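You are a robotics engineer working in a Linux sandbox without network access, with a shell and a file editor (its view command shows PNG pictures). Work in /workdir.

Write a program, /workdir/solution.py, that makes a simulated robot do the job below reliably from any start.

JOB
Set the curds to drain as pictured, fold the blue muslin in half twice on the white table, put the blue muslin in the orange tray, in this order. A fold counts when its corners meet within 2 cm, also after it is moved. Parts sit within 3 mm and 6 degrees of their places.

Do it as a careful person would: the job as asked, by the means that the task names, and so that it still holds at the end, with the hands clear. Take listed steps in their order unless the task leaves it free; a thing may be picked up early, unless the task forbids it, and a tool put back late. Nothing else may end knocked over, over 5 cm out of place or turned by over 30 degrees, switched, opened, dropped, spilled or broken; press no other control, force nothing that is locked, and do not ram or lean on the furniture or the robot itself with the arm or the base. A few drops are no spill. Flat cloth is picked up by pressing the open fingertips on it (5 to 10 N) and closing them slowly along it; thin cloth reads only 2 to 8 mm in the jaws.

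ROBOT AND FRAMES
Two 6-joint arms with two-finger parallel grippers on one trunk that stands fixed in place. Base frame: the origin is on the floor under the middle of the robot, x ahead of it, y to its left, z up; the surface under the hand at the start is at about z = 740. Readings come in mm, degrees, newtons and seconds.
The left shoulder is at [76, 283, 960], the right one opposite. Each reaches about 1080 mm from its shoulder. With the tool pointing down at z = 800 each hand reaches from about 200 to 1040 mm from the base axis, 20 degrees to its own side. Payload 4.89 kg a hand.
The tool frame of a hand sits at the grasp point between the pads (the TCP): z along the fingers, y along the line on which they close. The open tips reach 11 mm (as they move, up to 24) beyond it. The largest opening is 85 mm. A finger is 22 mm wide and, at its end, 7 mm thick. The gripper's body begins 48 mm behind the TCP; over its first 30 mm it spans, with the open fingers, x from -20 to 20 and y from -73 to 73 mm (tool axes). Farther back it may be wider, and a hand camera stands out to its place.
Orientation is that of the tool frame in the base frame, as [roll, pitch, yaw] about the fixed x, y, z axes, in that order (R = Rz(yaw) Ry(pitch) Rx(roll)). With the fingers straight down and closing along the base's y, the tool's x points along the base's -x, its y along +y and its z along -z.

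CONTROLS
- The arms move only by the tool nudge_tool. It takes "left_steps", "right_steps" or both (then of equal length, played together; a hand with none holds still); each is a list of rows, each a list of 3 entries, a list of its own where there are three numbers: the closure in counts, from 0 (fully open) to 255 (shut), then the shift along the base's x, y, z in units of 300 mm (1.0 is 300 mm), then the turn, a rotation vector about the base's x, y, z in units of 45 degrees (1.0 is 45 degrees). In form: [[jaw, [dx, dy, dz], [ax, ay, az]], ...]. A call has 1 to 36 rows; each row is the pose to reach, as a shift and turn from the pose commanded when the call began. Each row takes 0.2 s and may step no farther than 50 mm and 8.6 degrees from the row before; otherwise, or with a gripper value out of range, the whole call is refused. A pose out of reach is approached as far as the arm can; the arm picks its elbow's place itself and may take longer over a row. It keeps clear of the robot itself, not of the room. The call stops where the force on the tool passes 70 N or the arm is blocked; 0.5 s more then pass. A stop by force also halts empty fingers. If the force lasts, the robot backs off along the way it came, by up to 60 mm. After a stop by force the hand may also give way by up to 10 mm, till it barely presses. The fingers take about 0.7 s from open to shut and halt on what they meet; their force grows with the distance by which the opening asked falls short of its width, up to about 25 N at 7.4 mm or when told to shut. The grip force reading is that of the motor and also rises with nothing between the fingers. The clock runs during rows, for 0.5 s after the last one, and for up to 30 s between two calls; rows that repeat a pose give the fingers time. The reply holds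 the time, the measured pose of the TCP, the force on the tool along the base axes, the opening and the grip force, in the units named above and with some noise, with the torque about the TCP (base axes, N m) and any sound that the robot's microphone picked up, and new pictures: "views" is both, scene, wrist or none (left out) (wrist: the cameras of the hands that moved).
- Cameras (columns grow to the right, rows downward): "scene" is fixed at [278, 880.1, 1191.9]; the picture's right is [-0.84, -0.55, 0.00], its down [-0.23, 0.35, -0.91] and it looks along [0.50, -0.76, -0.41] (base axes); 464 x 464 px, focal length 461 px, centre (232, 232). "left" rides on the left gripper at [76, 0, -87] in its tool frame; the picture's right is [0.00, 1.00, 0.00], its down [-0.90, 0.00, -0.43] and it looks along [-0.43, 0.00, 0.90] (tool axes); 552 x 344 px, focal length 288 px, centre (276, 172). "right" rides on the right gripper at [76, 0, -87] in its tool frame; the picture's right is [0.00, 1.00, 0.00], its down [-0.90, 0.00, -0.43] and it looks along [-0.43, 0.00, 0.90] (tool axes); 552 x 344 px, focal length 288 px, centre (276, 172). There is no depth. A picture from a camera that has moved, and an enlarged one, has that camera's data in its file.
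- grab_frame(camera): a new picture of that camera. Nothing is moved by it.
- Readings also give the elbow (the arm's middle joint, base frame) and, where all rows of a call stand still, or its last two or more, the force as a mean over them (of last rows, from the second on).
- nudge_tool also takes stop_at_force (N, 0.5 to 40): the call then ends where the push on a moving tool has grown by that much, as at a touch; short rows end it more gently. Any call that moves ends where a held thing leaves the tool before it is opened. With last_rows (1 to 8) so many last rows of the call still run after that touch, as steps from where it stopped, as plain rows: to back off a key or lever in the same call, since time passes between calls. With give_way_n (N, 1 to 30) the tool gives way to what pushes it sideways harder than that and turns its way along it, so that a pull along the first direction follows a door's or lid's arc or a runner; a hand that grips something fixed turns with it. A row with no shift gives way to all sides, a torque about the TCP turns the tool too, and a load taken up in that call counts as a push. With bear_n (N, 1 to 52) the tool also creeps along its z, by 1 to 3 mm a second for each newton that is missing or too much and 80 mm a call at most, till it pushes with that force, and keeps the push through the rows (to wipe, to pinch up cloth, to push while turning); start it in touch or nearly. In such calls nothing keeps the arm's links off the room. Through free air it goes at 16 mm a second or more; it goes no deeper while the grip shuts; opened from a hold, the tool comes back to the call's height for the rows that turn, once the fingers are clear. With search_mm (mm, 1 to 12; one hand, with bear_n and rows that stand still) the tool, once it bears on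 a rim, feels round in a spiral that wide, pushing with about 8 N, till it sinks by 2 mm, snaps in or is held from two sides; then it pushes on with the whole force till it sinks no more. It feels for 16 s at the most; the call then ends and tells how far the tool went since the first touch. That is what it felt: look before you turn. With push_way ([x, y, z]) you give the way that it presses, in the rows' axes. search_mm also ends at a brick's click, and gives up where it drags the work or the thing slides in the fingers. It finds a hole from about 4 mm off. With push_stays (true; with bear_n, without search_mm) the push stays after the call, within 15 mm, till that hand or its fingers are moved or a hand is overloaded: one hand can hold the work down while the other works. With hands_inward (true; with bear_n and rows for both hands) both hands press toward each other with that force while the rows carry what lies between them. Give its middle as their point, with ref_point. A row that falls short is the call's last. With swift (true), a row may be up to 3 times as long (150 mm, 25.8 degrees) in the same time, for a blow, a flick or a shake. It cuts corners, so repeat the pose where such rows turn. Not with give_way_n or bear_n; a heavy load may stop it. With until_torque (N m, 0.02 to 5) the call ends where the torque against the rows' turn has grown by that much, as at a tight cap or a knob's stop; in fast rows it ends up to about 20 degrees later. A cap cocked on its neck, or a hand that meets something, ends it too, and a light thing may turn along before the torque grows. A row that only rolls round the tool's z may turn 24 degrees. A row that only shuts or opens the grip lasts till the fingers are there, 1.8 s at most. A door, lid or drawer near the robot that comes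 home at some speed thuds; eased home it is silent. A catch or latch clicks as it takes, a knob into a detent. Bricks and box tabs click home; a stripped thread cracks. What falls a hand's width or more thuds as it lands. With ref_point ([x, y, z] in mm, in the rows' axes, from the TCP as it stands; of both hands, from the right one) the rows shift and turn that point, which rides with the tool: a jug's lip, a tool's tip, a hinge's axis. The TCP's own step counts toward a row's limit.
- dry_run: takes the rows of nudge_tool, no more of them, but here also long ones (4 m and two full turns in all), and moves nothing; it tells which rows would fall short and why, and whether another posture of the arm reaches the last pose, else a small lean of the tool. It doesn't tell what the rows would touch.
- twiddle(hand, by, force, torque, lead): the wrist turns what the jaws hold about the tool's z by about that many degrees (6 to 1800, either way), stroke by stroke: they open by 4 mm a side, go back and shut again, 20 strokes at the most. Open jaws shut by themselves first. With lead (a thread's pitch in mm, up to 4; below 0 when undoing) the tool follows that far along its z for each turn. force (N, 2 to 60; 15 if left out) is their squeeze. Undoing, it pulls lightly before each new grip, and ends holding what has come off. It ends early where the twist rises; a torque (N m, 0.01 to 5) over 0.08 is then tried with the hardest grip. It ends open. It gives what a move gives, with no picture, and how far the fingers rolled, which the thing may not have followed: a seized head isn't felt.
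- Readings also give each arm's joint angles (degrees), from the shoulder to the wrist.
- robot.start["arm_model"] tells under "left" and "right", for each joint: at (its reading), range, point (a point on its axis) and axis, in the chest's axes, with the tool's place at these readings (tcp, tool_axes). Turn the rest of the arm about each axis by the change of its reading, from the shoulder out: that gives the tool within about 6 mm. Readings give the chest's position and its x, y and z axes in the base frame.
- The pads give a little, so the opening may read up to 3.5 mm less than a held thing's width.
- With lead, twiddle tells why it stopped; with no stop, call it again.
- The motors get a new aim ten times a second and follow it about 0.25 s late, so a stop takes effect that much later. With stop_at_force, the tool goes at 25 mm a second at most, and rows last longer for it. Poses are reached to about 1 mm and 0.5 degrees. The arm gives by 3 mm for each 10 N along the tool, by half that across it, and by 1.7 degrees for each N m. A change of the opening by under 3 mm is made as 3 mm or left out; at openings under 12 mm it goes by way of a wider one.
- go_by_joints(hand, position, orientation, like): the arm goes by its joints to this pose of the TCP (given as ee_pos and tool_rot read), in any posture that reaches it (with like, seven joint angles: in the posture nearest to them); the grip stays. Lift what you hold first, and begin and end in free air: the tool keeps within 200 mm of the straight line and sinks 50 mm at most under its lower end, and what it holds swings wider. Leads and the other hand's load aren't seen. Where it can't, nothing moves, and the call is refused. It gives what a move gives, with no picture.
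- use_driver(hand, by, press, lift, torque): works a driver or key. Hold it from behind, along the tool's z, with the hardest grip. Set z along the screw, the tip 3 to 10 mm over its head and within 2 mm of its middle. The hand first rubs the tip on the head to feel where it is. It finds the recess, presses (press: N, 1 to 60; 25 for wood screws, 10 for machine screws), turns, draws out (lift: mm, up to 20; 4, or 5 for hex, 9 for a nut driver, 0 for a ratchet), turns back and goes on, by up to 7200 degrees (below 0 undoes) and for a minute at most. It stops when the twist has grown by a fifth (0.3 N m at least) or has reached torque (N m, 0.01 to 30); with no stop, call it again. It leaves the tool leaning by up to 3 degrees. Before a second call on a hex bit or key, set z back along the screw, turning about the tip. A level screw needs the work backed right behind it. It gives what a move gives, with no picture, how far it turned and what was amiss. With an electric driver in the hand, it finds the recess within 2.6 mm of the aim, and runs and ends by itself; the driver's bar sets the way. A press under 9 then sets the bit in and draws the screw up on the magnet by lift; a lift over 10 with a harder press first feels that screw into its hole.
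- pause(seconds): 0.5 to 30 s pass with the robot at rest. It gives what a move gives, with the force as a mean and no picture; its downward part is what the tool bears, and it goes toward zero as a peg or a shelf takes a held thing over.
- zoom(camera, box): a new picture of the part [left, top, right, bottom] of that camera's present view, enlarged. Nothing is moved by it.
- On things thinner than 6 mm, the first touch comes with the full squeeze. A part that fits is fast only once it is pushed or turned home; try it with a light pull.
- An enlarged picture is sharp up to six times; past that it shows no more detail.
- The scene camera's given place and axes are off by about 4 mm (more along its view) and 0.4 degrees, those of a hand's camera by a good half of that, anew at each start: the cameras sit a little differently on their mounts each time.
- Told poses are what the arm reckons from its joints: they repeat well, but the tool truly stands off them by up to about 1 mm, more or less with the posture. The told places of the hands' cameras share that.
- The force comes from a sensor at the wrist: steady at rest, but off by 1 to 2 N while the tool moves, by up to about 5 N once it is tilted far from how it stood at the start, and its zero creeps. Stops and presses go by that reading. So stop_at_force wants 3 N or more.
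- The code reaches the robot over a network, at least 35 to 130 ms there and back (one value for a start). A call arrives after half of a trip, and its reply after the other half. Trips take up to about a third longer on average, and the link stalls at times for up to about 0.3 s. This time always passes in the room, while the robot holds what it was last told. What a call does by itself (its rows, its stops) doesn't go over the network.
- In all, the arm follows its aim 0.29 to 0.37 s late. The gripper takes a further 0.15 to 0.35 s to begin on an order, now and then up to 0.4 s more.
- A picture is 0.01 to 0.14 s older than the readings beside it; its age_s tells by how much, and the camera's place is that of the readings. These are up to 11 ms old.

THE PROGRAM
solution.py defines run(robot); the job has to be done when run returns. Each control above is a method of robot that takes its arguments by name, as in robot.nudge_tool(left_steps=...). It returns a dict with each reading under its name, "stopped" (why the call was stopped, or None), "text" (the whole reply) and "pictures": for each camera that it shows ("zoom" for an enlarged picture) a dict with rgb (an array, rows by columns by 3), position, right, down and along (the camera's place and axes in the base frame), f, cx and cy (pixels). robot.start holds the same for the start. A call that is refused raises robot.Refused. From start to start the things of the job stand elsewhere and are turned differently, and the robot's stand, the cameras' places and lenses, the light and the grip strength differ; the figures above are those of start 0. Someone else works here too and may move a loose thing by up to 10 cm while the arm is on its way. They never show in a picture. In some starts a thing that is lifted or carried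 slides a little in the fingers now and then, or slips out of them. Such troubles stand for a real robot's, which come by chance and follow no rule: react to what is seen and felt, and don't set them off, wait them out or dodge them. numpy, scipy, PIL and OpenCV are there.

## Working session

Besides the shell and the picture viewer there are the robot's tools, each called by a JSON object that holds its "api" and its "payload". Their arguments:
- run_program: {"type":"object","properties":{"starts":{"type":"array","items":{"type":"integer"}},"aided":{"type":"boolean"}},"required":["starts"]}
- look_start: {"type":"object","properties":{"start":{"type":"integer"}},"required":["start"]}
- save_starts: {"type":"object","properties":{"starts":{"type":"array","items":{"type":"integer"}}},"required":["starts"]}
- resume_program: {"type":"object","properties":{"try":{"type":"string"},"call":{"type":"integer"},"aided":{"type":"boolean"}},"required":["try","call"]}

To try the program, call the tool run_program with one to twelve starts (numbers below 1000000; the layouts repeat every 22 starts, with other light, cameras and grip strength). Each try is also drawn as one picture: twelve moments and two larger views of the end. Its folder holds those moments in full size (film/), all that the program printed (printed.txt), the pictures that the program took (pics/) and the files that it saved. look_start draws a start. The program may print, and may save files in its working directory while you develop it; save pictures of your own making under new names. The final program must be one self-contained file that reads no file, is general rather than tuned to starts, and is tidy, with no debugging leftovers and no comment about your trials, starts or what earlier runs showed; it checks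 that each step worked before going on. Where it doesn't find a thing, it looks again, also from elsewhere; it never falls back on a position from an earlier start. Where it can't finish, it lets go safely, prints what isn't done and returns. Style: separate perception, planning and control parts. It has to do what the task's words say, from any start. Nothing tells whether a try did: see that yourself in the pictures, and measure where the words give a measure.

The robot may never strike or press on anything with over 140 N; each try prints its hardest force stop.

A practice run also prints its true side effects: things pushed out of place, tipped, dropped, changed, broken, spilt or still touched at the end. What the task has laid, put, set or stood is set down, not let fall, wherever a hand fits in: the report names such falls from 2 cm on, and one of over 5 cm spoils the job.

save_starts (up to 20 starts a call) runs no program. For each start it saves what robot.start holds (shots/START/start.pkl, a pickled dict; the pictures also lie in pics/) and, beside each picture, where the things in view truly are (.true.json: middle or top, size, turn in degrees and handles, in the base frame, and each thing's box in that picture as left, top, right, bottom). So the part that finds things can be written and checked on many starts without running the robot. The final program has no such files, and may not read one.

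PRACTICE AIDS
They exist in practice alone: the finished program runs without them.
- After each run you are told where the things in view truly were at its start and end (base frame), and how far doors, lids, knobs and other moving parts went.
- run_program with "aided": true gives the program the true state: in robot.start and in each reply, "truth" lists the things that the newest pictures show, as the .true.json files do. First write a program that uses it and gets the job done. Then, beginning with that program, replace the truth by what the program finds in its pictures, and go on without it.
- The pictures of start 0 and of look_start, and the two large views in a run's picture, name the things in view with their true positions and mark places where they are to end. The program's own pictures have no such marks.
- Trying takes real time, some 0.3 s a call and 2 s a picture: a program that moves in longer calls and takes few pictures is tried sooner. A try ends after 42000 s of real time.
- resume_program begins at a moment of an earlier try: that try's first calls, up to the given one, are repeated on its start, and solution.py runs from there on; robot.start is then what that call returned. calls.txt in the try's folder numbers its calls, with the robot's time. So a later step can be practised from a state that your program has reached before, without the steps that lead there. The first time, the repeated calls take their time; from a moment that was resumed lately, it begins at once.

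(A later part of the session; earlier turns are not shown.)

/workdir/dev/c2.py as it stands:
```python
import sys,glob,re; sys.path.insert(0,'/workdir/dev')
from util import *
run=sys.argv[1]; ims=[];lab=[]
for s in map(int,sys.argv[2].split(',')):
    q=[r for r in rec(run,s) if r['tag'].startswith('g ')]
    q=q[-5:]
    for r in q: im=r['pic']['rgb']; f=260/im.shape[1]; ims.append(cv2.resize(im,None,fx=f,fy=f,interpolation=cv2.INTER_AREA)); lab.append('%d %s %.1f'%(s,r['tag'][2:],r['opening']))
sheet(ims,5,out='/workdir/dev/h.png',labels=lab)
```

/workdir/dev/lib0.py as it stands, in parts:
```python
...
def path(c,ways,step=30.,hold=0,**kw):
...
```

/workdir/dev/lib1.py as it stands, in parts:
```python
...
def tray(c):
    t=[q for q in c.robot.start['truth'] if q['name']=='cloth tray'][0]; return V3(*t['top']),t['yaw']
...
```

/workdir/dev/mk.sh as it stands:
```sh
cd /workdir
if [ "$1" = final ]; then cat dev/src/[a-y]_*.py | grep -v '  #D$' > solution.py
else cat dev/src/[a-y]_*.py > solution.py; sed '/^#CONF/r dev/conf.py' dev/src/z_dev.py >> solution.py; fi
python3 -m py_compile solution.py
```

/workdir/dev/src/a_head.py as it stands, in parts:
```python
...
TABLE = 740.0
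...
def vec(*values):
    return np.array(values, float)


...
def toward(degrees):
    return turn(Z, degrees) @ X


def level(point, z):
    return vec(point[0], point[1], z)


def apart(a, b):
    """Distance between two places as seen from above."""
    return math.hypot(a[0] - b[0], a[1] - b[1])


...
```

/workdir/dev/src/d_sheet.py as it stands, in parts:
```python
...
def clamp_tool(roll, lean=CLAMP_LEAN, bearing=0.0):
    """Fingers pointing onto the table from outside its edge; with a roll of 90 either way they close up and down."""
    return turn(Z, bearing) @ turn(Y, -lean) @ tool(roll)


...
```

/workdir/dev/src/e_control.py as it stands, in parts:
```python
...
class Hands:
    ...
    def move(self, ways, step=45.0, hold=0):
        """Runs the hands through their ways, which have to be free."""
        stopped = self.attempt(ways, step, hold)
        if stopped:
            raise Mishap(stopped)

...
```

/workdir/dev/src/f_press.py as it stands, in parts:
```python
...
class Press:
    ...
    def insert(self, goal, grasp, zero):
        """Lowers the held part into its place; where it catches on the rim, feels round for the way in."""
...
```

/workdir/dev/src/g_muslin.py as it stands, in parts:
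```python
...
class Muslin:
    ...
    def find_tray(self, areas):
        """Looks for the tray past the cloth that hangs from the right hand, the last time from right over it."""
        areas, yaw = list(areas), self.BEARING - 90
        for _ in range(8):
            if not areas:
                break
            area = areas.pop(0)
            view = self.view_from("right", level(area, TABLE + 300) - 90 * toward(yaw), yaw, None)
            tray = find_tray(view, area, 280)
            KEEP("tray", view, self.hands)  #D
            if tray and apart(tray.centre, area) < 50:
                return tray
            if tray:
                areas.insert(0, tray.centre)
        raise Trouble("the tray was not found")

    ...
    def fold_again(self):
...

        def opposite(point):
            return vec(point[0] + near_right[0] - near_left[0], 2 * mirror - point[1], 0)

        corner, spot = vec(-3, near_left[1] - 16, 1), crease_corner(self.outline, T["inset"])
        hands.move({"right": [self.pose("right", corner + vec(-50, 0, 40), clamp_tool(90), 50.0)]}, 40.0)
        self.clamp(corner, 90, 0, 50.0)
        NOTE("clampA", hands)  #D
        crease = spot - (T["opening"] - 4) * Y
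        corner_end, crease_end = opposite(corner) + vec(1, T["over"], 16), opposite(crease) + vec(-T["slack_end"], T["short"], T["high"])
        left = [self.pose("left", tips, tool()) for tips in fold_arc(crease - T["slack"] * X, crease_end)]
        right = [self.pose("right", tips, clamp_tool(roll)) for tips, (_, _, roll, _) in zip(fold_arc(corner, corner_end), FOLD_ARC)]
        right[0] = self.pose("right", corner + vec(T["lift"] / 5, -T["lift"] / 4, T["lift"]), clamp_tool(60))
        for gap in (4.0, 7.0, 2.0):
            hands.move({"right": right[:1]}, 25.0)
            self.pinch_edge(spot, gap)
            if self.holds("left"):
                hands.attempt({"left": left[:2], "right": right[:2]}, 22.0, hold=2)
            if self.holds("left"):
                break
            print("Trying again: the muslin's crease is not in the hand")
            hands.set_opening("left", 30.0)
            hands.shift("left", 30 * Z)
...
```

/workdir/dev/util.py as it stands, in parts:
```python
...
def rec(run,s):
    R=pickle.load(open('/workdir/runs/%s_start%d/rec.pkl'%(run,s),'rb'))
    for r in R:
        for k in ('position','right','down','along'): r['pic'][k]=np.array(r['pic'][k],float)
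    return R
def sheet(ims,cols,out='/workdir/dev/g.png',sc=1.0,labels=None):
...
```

View /workdir/dev/g1.png

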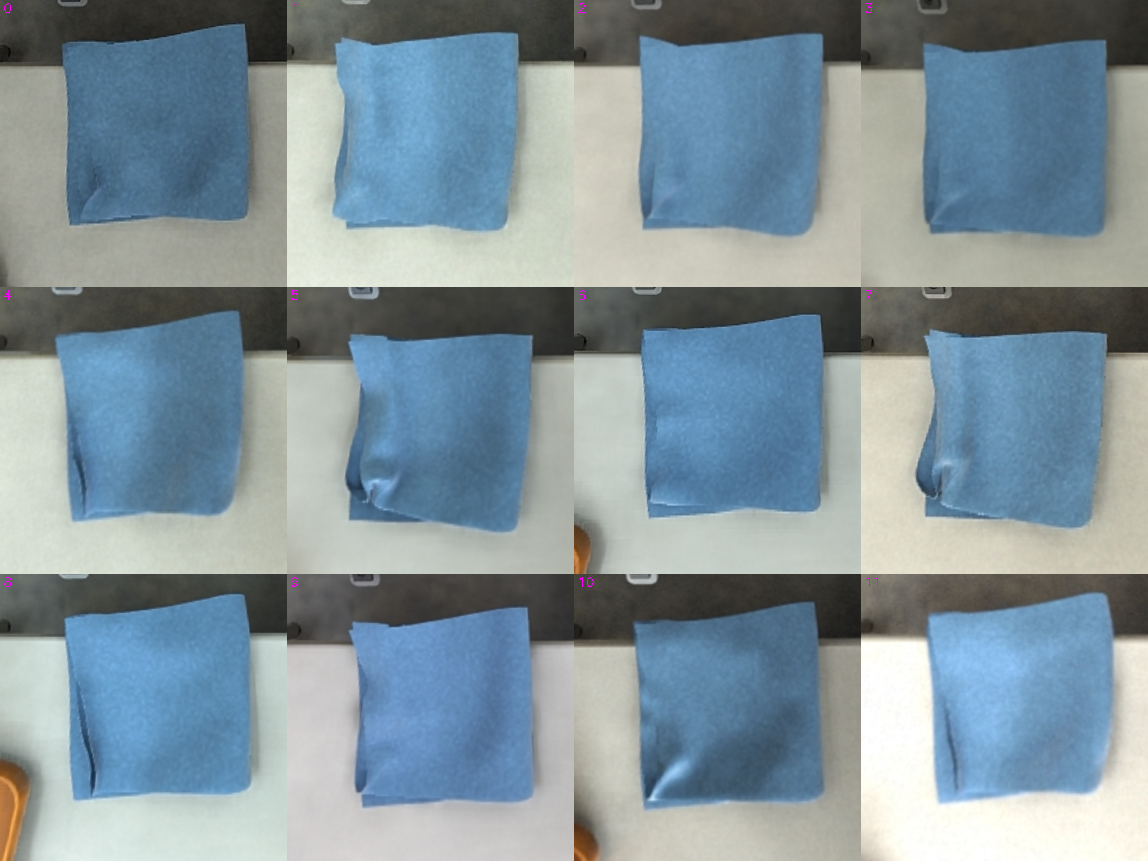

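View /workdir/dev/g.png

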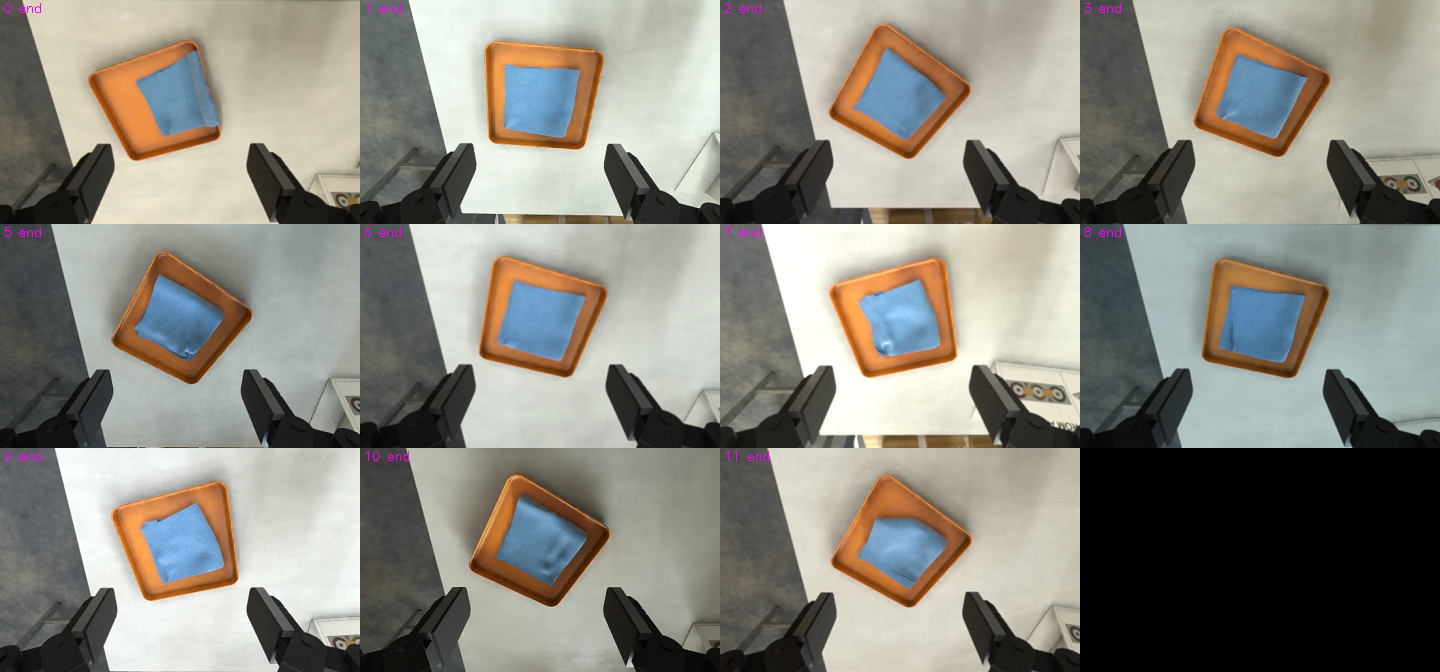

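```bash
cd /workdir && python3 dev/c2.py 027 1,5,7,9,8,10; python3 - <<'E'
import sys; sys.path.insert(0,'/workdir/dev')
from util import *
ims=[];lab=[]
for s in (0,4):
    for r in [r for r in rec('027',s) if r['tag']=='tray'][:6]:
        ims.append(r['pic']['rgb']); lab.append(s)
sheet(ims,4,sc=0.55,labels=lab)
E
sed -n '/^def find_tray/,$p' dev/src/c_map.py
```

```text
def find_tray(view, middle, reach):
    """The tray's rim, or None. Part of it may be out of sight or behind the muslin."""
    places, layers = from_above([view], lambda view: (2 * view.mask("orange") - 1) * (1 - view.mask("blue")),
                                level(middle, TABLE + TRAY_HEIGHT), reach)
    places, orange = places[::2, ::2], np.nan_to_num(layers[0, ::2, ::2])
    ticks = np.arange(-176, 177, 2.0)
    offsets = ticks[:, None, None] * X + ticks[:, None] * Y
    fits = []
    for yaw in np.arange(-45, 45, 2.0):
        inward = TRAY_SIDE / 2 - np.abs(offsets @ turn(Z, yaw)).max(-1)
        rim = np.sign(inward) * (np.abs(inward) < 14)
        match = cv2.filter2D(orange, -1, rim / np.abs(rim).sum(), borderType=cv2.BORDER_CONSTANT)
        best = np.unravel_index(match.argmax(), match.shape)
        fits.append((match[best], yaw, best))
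    match, yaw, best = max(fits)
    print("TRAY", round(match, 2), places[best], yaw)  #D
    return Box(places[best], vec(TRAY_SIDE, TRAY_SIDE), yaw) if match > 0.3 else None


def shows_tray(view, tray):
    """Whether the rim, as far as it is in sight, still runs where it did."""
    spokes = circle(48) / np.abs(circle(48)).max(1, keepdims=True) @ turn(Z, tray.yaw).T
    pixels = view.project([tray.centre + spokes * (TRAY_SIDE / 2 + gap) for gap in (-14, 14)])
    inside, outside = view.sample(view.mask("orange"), pixels)
    seen = np.all(view.shows(pixels) & (view.sample(view.mask("blue"), pixels) < 0.5), axis=0)
    print("RIM", seen.sum(), (inside - outside)[seen].sum())  #D
    return (inside - outside)[seen].sum() >= 0.55 * seen.sum()
```

View /workdir/dev/h.png

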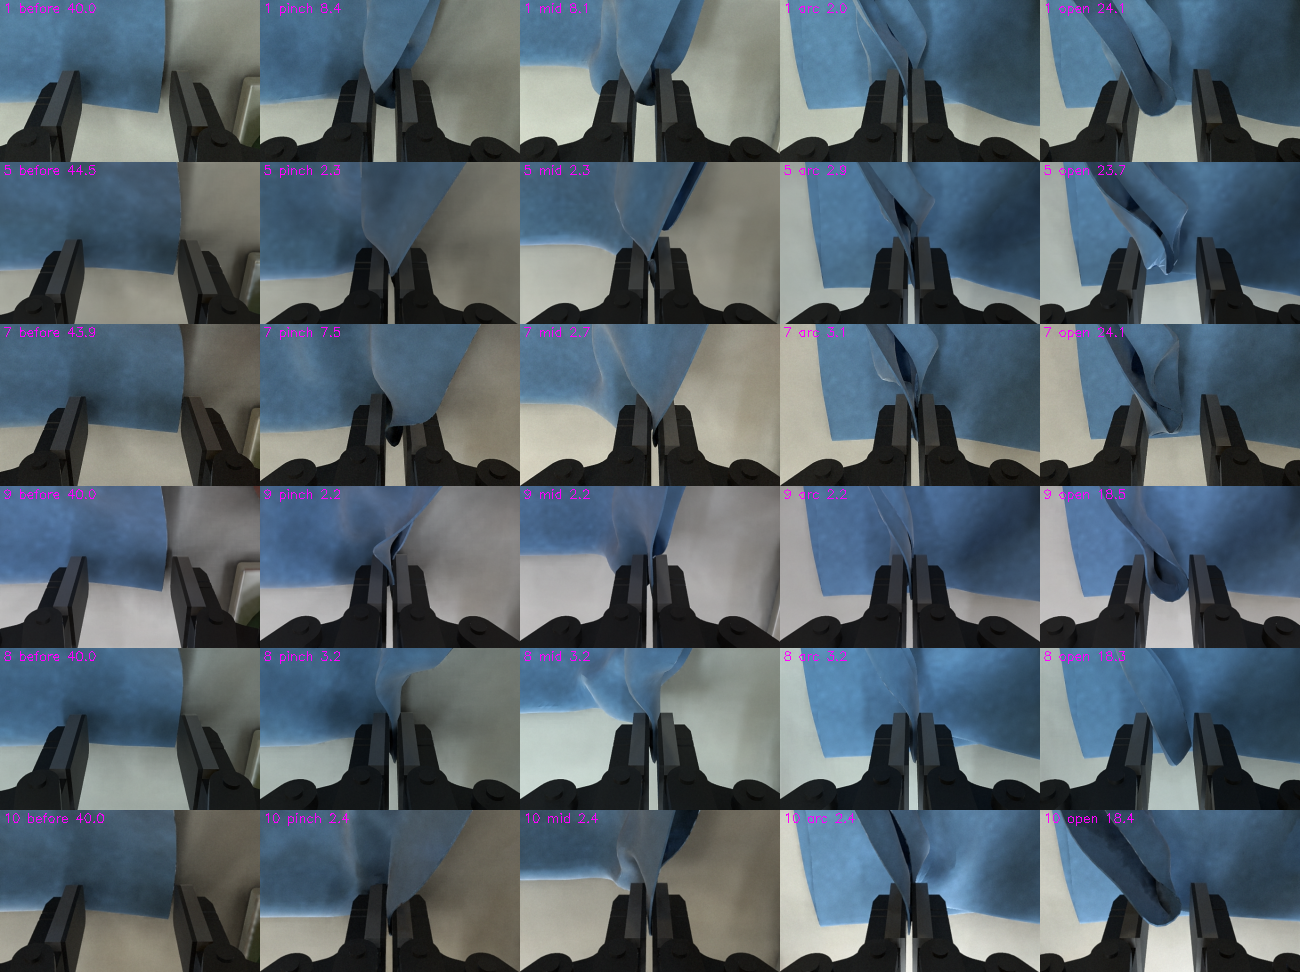

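View /workdir/dev/g.png

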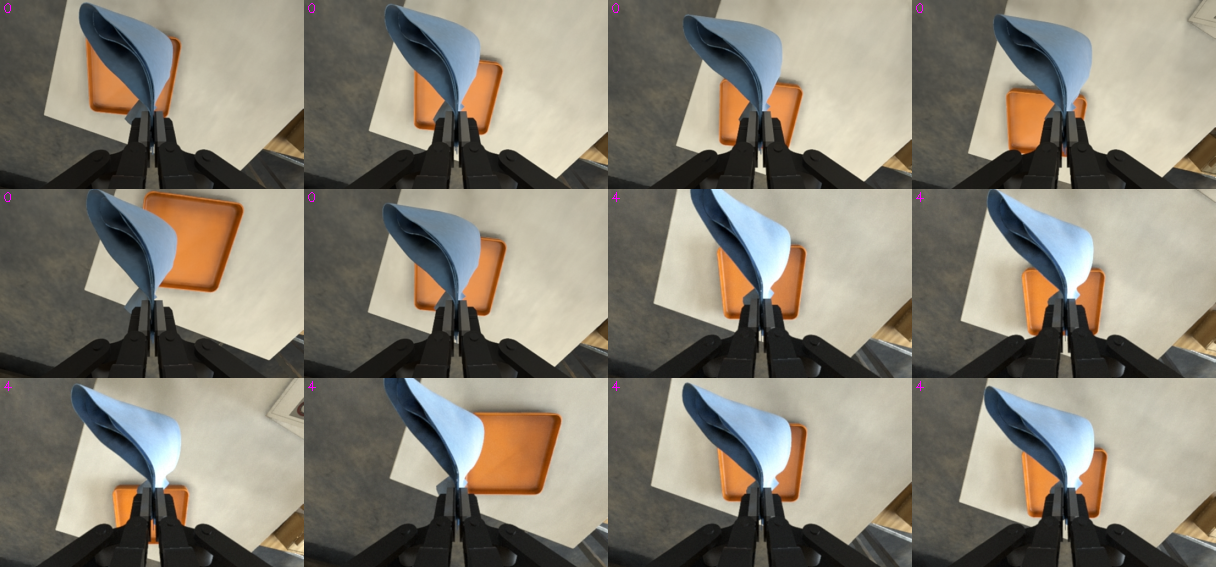

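```bash
cd /workdir && for r in 021 022; do python3 dev/st.py $r lift,lay,fold1 | sed 's/ w\[[^]]*\] F([^)]*)//g' | cut -c1-210; done; grep -n "tilt" dev/src_023/*.py | head; grep -h "^FLAT" runs/027*/log.txt | cut -c1-200 | head -5
```

```text
0: {inset1=3} | lift dA(-8,7,-2) dB(-6,7,2) | lay dA(-6,8,1) dB(-6,8,0) | fold1 A(-14,34,0) B(-18,-269,-4) dA(-7,7,1) dB(-5,8,0)
1: {inset1=6, jump=8} | lift dA(-12,7,-3) dB(-8,6,1) | lay dA(-5,7,1) dB(-5,7,1) | fold1 A(-14,34,0) B(-18,-268,-5) dA(-5,8,1) dB(-5,7,2)
2: {inset1=9, jump=8} | lift dA(-10,6,-3) dB(-4,5,1) | lay dA(-5,5,1) dB(-3,5,4) | fold1 A(-14,34,0) B(-18,-268,-5) dA(-6,5,1) dB(-3,5,4)
3: {inset1=19} | lift dA(-8,7,-4) dB(-1,5,0) | lay dA(-10,5,1) dB(-3,4,1) | fold1 A(-14,32,0) B(-18,-270,-4) dA(-9,5,1) dB(-3,4,2)
4: {inset1=0, drift=20, trail=0} | lift dA(-15,8,-4) dB(-2,6,2) | lay dA(-9,5,1) dB(-3,5,4) | fold1 A(-12,36,0) B(-20,-266,-6) dA(-9,5,1) dB(-3,4,5)
5: {inset1=6, lean1=25, drift=24} | lift dA(-5,7,-4) dB(-4,6,0) | lay dA(-6,6,1) dB(-2,5,4) | fold1 A(-16,35,-2) B(-22,-268,-8) dA(-5,6,1) dB(-2,5,4)
6: {inset1=6, sweep=8, trail=45} | lift dA(-9,7,-4) dB(-1,5,0) | lay dA(-12,6,1) dB(-5,5,-1) | fold1 A(-10,34,0) B(-17,-268,-3) dA(-9,6,2) dB(-4,5,0) | TRAYMOVED
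7: {inset1=19, jump=8, lean1=25} | lift dA(-6,6,-5) dB(-1,6,0) | lay dA(-5,6,1) dB(-1,5,5) | fold1 A(-16,33,-1) B(-20,-269,-6) dA(-5,6,0) dB(-1,4,4)
8: {inset1=3, lean1=40, high=12} | lift dA(-21,8,-3) dB(-3,6,1) | lay dA(-3,6,1) dB(-2,6,5) | fold1 A(-16,33,-2) B(-21,-270,-6) dA(-3,6,1) dB(-2,5,5)
9: {inset1=6, over=32, drop=10} | lift dA(-7,7,-3) dB(-1,5,0) | lay dA(-7,7,0) dB(-7,6,1) | fold1 A(-18,34,-3) B(-22,-268,-8) dA(-7,7,0) dB(-6,6,1) | TRAYMOVED
10: {inset1=9, sweep=6, trail=0} | lift dA(-7,7,-6) dB(-3,6,0) | lay dA(-8,6,2) dB(-5,7,0) | fold1 A(-12,34,0) B(-16,-269,-2) dA(-7,7,1) dB(-3,6,1)
11: {inset1=6, over=29, jump=8, high=24} | lift dA(-4,7,-4) dB(-1,6,1) | lay dA(-6,6,1) dB(-3,7,3) | fold1 A(-18,34,-2) B(-22,-268,-8) dA(-5,6,1) dB(-3,7,3)
0: {arc=a, inset=10, trail=45, drop=24} | lift dA(-8,8,-3) dB(-8,6,1) | lay dA(-4,6,2) dB(0,5,5) | fold1 A(-11,36,0) B(-18,-266,-4) dA(-4,6,2) dB(0,5,5)
1: {arc=b, inset=10, trail=60, drop=36} | lift dA(-5,7,-4) dB(-5,6,2) | lay dA(-4,6,1) dB(-1,5,5) | fold1 A(-14,35,0) B(-20,-268,-4) dA(-4,6,1) dB(-1,5,5) | TRAYMOVED
2: {arc=c, inset=10} | lift dA(-8,7,-4) dB(-1,5,1) | lay dA(-4,7,1) dB(-2,6,5) | fold1 A(-13,34,0) B(-17,-268,-4) dA(-4,7,1) dB(-2,6,5) | TRAYMOVED
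3: {arc=d, inset=10, gape=16} | lift dA(-6,8,-2) dB(-1,6,0) | lay dA(-4,6,1) dB(-2,6,5) | fold1 A(-12,32,0) B(-17,-270,-4) dA(-4,7,1) dB(-2,6,4)
4: {arc=a, tilt=2.5, trail=60, drop=36} | lift dA(-14,6,-5) dB(-8,6,2) | lay dA(-5,5,1) dB(-1,4,5) | fold1 A(-12,36,0) B(-18,-266,-4) dA(-5,5,1) dB(0,4,5) | TRAYMOVED
5: {arc=b, tilt=2.5} | lift dA(-6,7,-4) dB(-1,5,1) | lay dA(-5,6,1) dB(-1,4,5) | fold1 A(-12,35,0) B(-18,-267,-4) dA(-5,6,1) dB(-1,4,5)
6: {arc=c, tilt=2.5, gape=16} | lift dA(-7,7,-4) dB(-1,6,0) | lay dA(-5,6,1) dB(-2,5,5) | fold1 A(-12,34,0) B(-18,-269,-4) dA(-5,6,1) dB(-2,6,5)
7: {arc=d, tilt=2.5, trail=45, drop=24} | lift dA(-7,8,-4) dB(-1,6,1) | lay dA(-3,6,1) dB(-1,7,4) | fold1 A(-12,32,0) B(-16,-270,-4) dA(-3,6,1) dB(-1,7,4)
8: {arc=a, inset=10, tilt=2.5} | lift dA(-9,8,-5) dB(-2,5,0) | lay dA(-5,6,1) dB(-1,5,5) | fold1 A(-14,33,0) B(-19,-270,-4) dA(-5,6,1) dB(0,5,5)
9: {arc=b, inset=10, tilt=2.5, gape=16, trail=60, drop=32} | lift dA(-4,7,-3) dB(-1,6,1) | lay dA(-4,6,1) dB(-2,5,5) | fold1 A(-12,34,0) B(-18,-268,-4) dA(-4,6,1) dB(-1,5,5) | TRAYMOVED
10: {arc=c, inset=10, tilt=2.5, trail=45, drop=24} | lift dA(-7,6,-4) dB(-2,6,1) | lay dA(-5,6,2) dB(-1,5,4) | fold1 A(-10,34,0) B(-16,-268,-4) dA(-5,6,2) dB(-1,5,4) | TRAYMOVED
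11: {arc=d, inset=10, tilt=2.5, trail=60, drop=36} | lift dA(-15,7,-4) dB(-9,6,2) | lay dA(-5,6,1) dB(-1,5,5) | fold1 A(-12,34,0) B(-18,-268,-4) dA(-5,7,1) dB(-1,6,5) | <<run_path>.Mishap: the left hand fell sh
dev/src_023/c_held.py:30:    The result is its shift away from the camera, its shift up, and its tilt about the closing axis."""
dev/src_023/c_held.py:44:        tilts = Rotation.from_rotvec(-seats[:, 2:] * Y, degrees=True).as_matrix().transpose(0, 2, 1)
dev/src_023/c_held.py:45:        points = foot + ((edges[:, :3] - pads) @ tilts + pads + (seats[:, 1:2] * Z - seats[:, :1] * X)[:, None]) @ frame
dev/src_023/c_held.py:47:        run = view.project(points + edges[:, 3:] @ tilts @ frame) - pixels
dev/src_023/d_plan.py:56:        pads, tilt = KINDS[kind].pads * Z, turn(Y, -seat[2]).T
dev/src_023/d_plan.py:57:        return Hold(self.foot + (pads - pads @ tilt + seat[1] * Z - seat[0] * X) @ self.frame, tilt @ self.frame)
dev/src_023/g_muslin.py:3:TUNE = dict(jump=0.0, inset1=6.0, slant=1.0, drift=22.0, sweep=12.0, lean1=30.0, back=0.0, arc='a', tilt=0.0, gape=22.0, over=23.0, ahead=1.0, high=16.0, side=-3.0, rolls=(70, 45, 17, -8, -30, -58, -80, -87, -90), pitch=-15.0, bearing=25.0, first=-130.0, last=60.0, trail=38.0, wide=60.0, inset=16.0, drop=12.0)
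dev/src_023/g_muslin.py:134:            hands.move({"left": [self.pose("left", spot + vec(0, gap - 20, z), turn(X, -TUNE['tilt']) @ tool(), 40.0) for z in (130, 14, 4)]}, hold=1)
dev/src_023/z_dev.py:21:                key = (t['name'], t['centre'], t['tilt'])
dev/src_023/z_dev.py:24:                    if not quiet: print('   T', t['name'], [int(x) for x in t['centre']], t['yaw'], 'tilt', t['tilt'])
FLAT Edge(origin=array([600.9,   0. , 740. ]), yaw=0.09109880420203353) {'left': array([232.3,  22.6,   0. ]), 'right': array([ 227.2, -270.2,    0. ])}
FLAT Edge(origin=array([600.5,   0. , 740. ]), yaw=0.18768112688786495) {'left': array([233. ,  22.2,   0. ]), 'right': array([ 227.7, -270.7,    0. ])}
FLAT Edge(origin=array([602.4,   0. , 740. ]), yaw=0.3707936681767392) {'left': array([232.4,  20.6,   0. ]), 'right': array([ 225.6, -270.3,    0. ])}
FLAT Edge(origin=array([601.2,   0. , 740. ]), yaw=-0.016776623391359914) {'left': array([232.5,  21. ,   0. ]), 'right': array([ 226.3, -270.8,    0. ])}
FLAT Edge(origin=array([601.2,   0. , 740. ]), yaw=0.23545751286615832) {'left': array([232.8,  21. ,   0. ]), 'right': array([ 226.8, -270. ,    0. ])}
```

```bash
cd /workdir && python3 - <<'E'
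p='dev/src/g_muslin.py'; s=open(p).read()
s=s.replace('''        """Looks for the tray past the cloth that hangs from the right hand, the last time from right over it."""''','''        """Looks for the tray from its side, where the cloth that hangs from the right hand does not hide it."""''')
s=s.replace('''level(area, TABLE + 300) - 90 * toward(yaw), yaw, None)''','''level(area, TABLE + 310) - 215 * X, yaw, None)''')
s=s.replace('''if tray and apart(tray.centre, area) < 50:''','''if tray and apart(tray.centre, area) < 45:''')
s=s.replace('''crease = spot - (T["opening"] - 4) * Y''','''crease = spot - (T["opening"] - T["gap"]) * Y''')
s=s.replace('''for gap in (4.0, 7.0, 2.0):
            hands.move({"right": right[:1]}''','''for gap in (T["gap"], T["gap"] - 3, T["gap"] + 3):
            hands.move({"right": right[:1]}''')
s=s.replace('''vec(T["lift"] / 5, -T["lift"] / 4, T["lift"]), clamp_tool(60))''','''vec(*T["lift"]), clamp_tool(T["roll"]))''')
s=s.replace('''vec(1, T["over"], 16)''','''vec(3, T["over"], 16)''')
open(p,'w').write(s)
E
cat > dev/conf.py <<'E'
MODE = "cloth"
TUNE = dict(opening=40.0, gap=9, inset=20, slack=7, slack_end=4, short=5, high=14, gape=18.0, sweep=34, low=17, lift=(13, -16, 65), roll=60, over=0)
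B = dict(lift=(10, -12, 50), inset=22, opening=36.0, gap=7)
C = dict(lift=(20, -25, 80), gap=11, roll=50)
D = dict(lift=(17, -36, 62), gap=6, roll=35)
VARIANTS = {0: B, 1: {}, 2: C, 3: D, 4: B, 5: {}, 6: C, 7: D, 8: B, 9: {}, 10: C, 11: D}
E
sh dev/mk.sh
```

```text
(no output)
```

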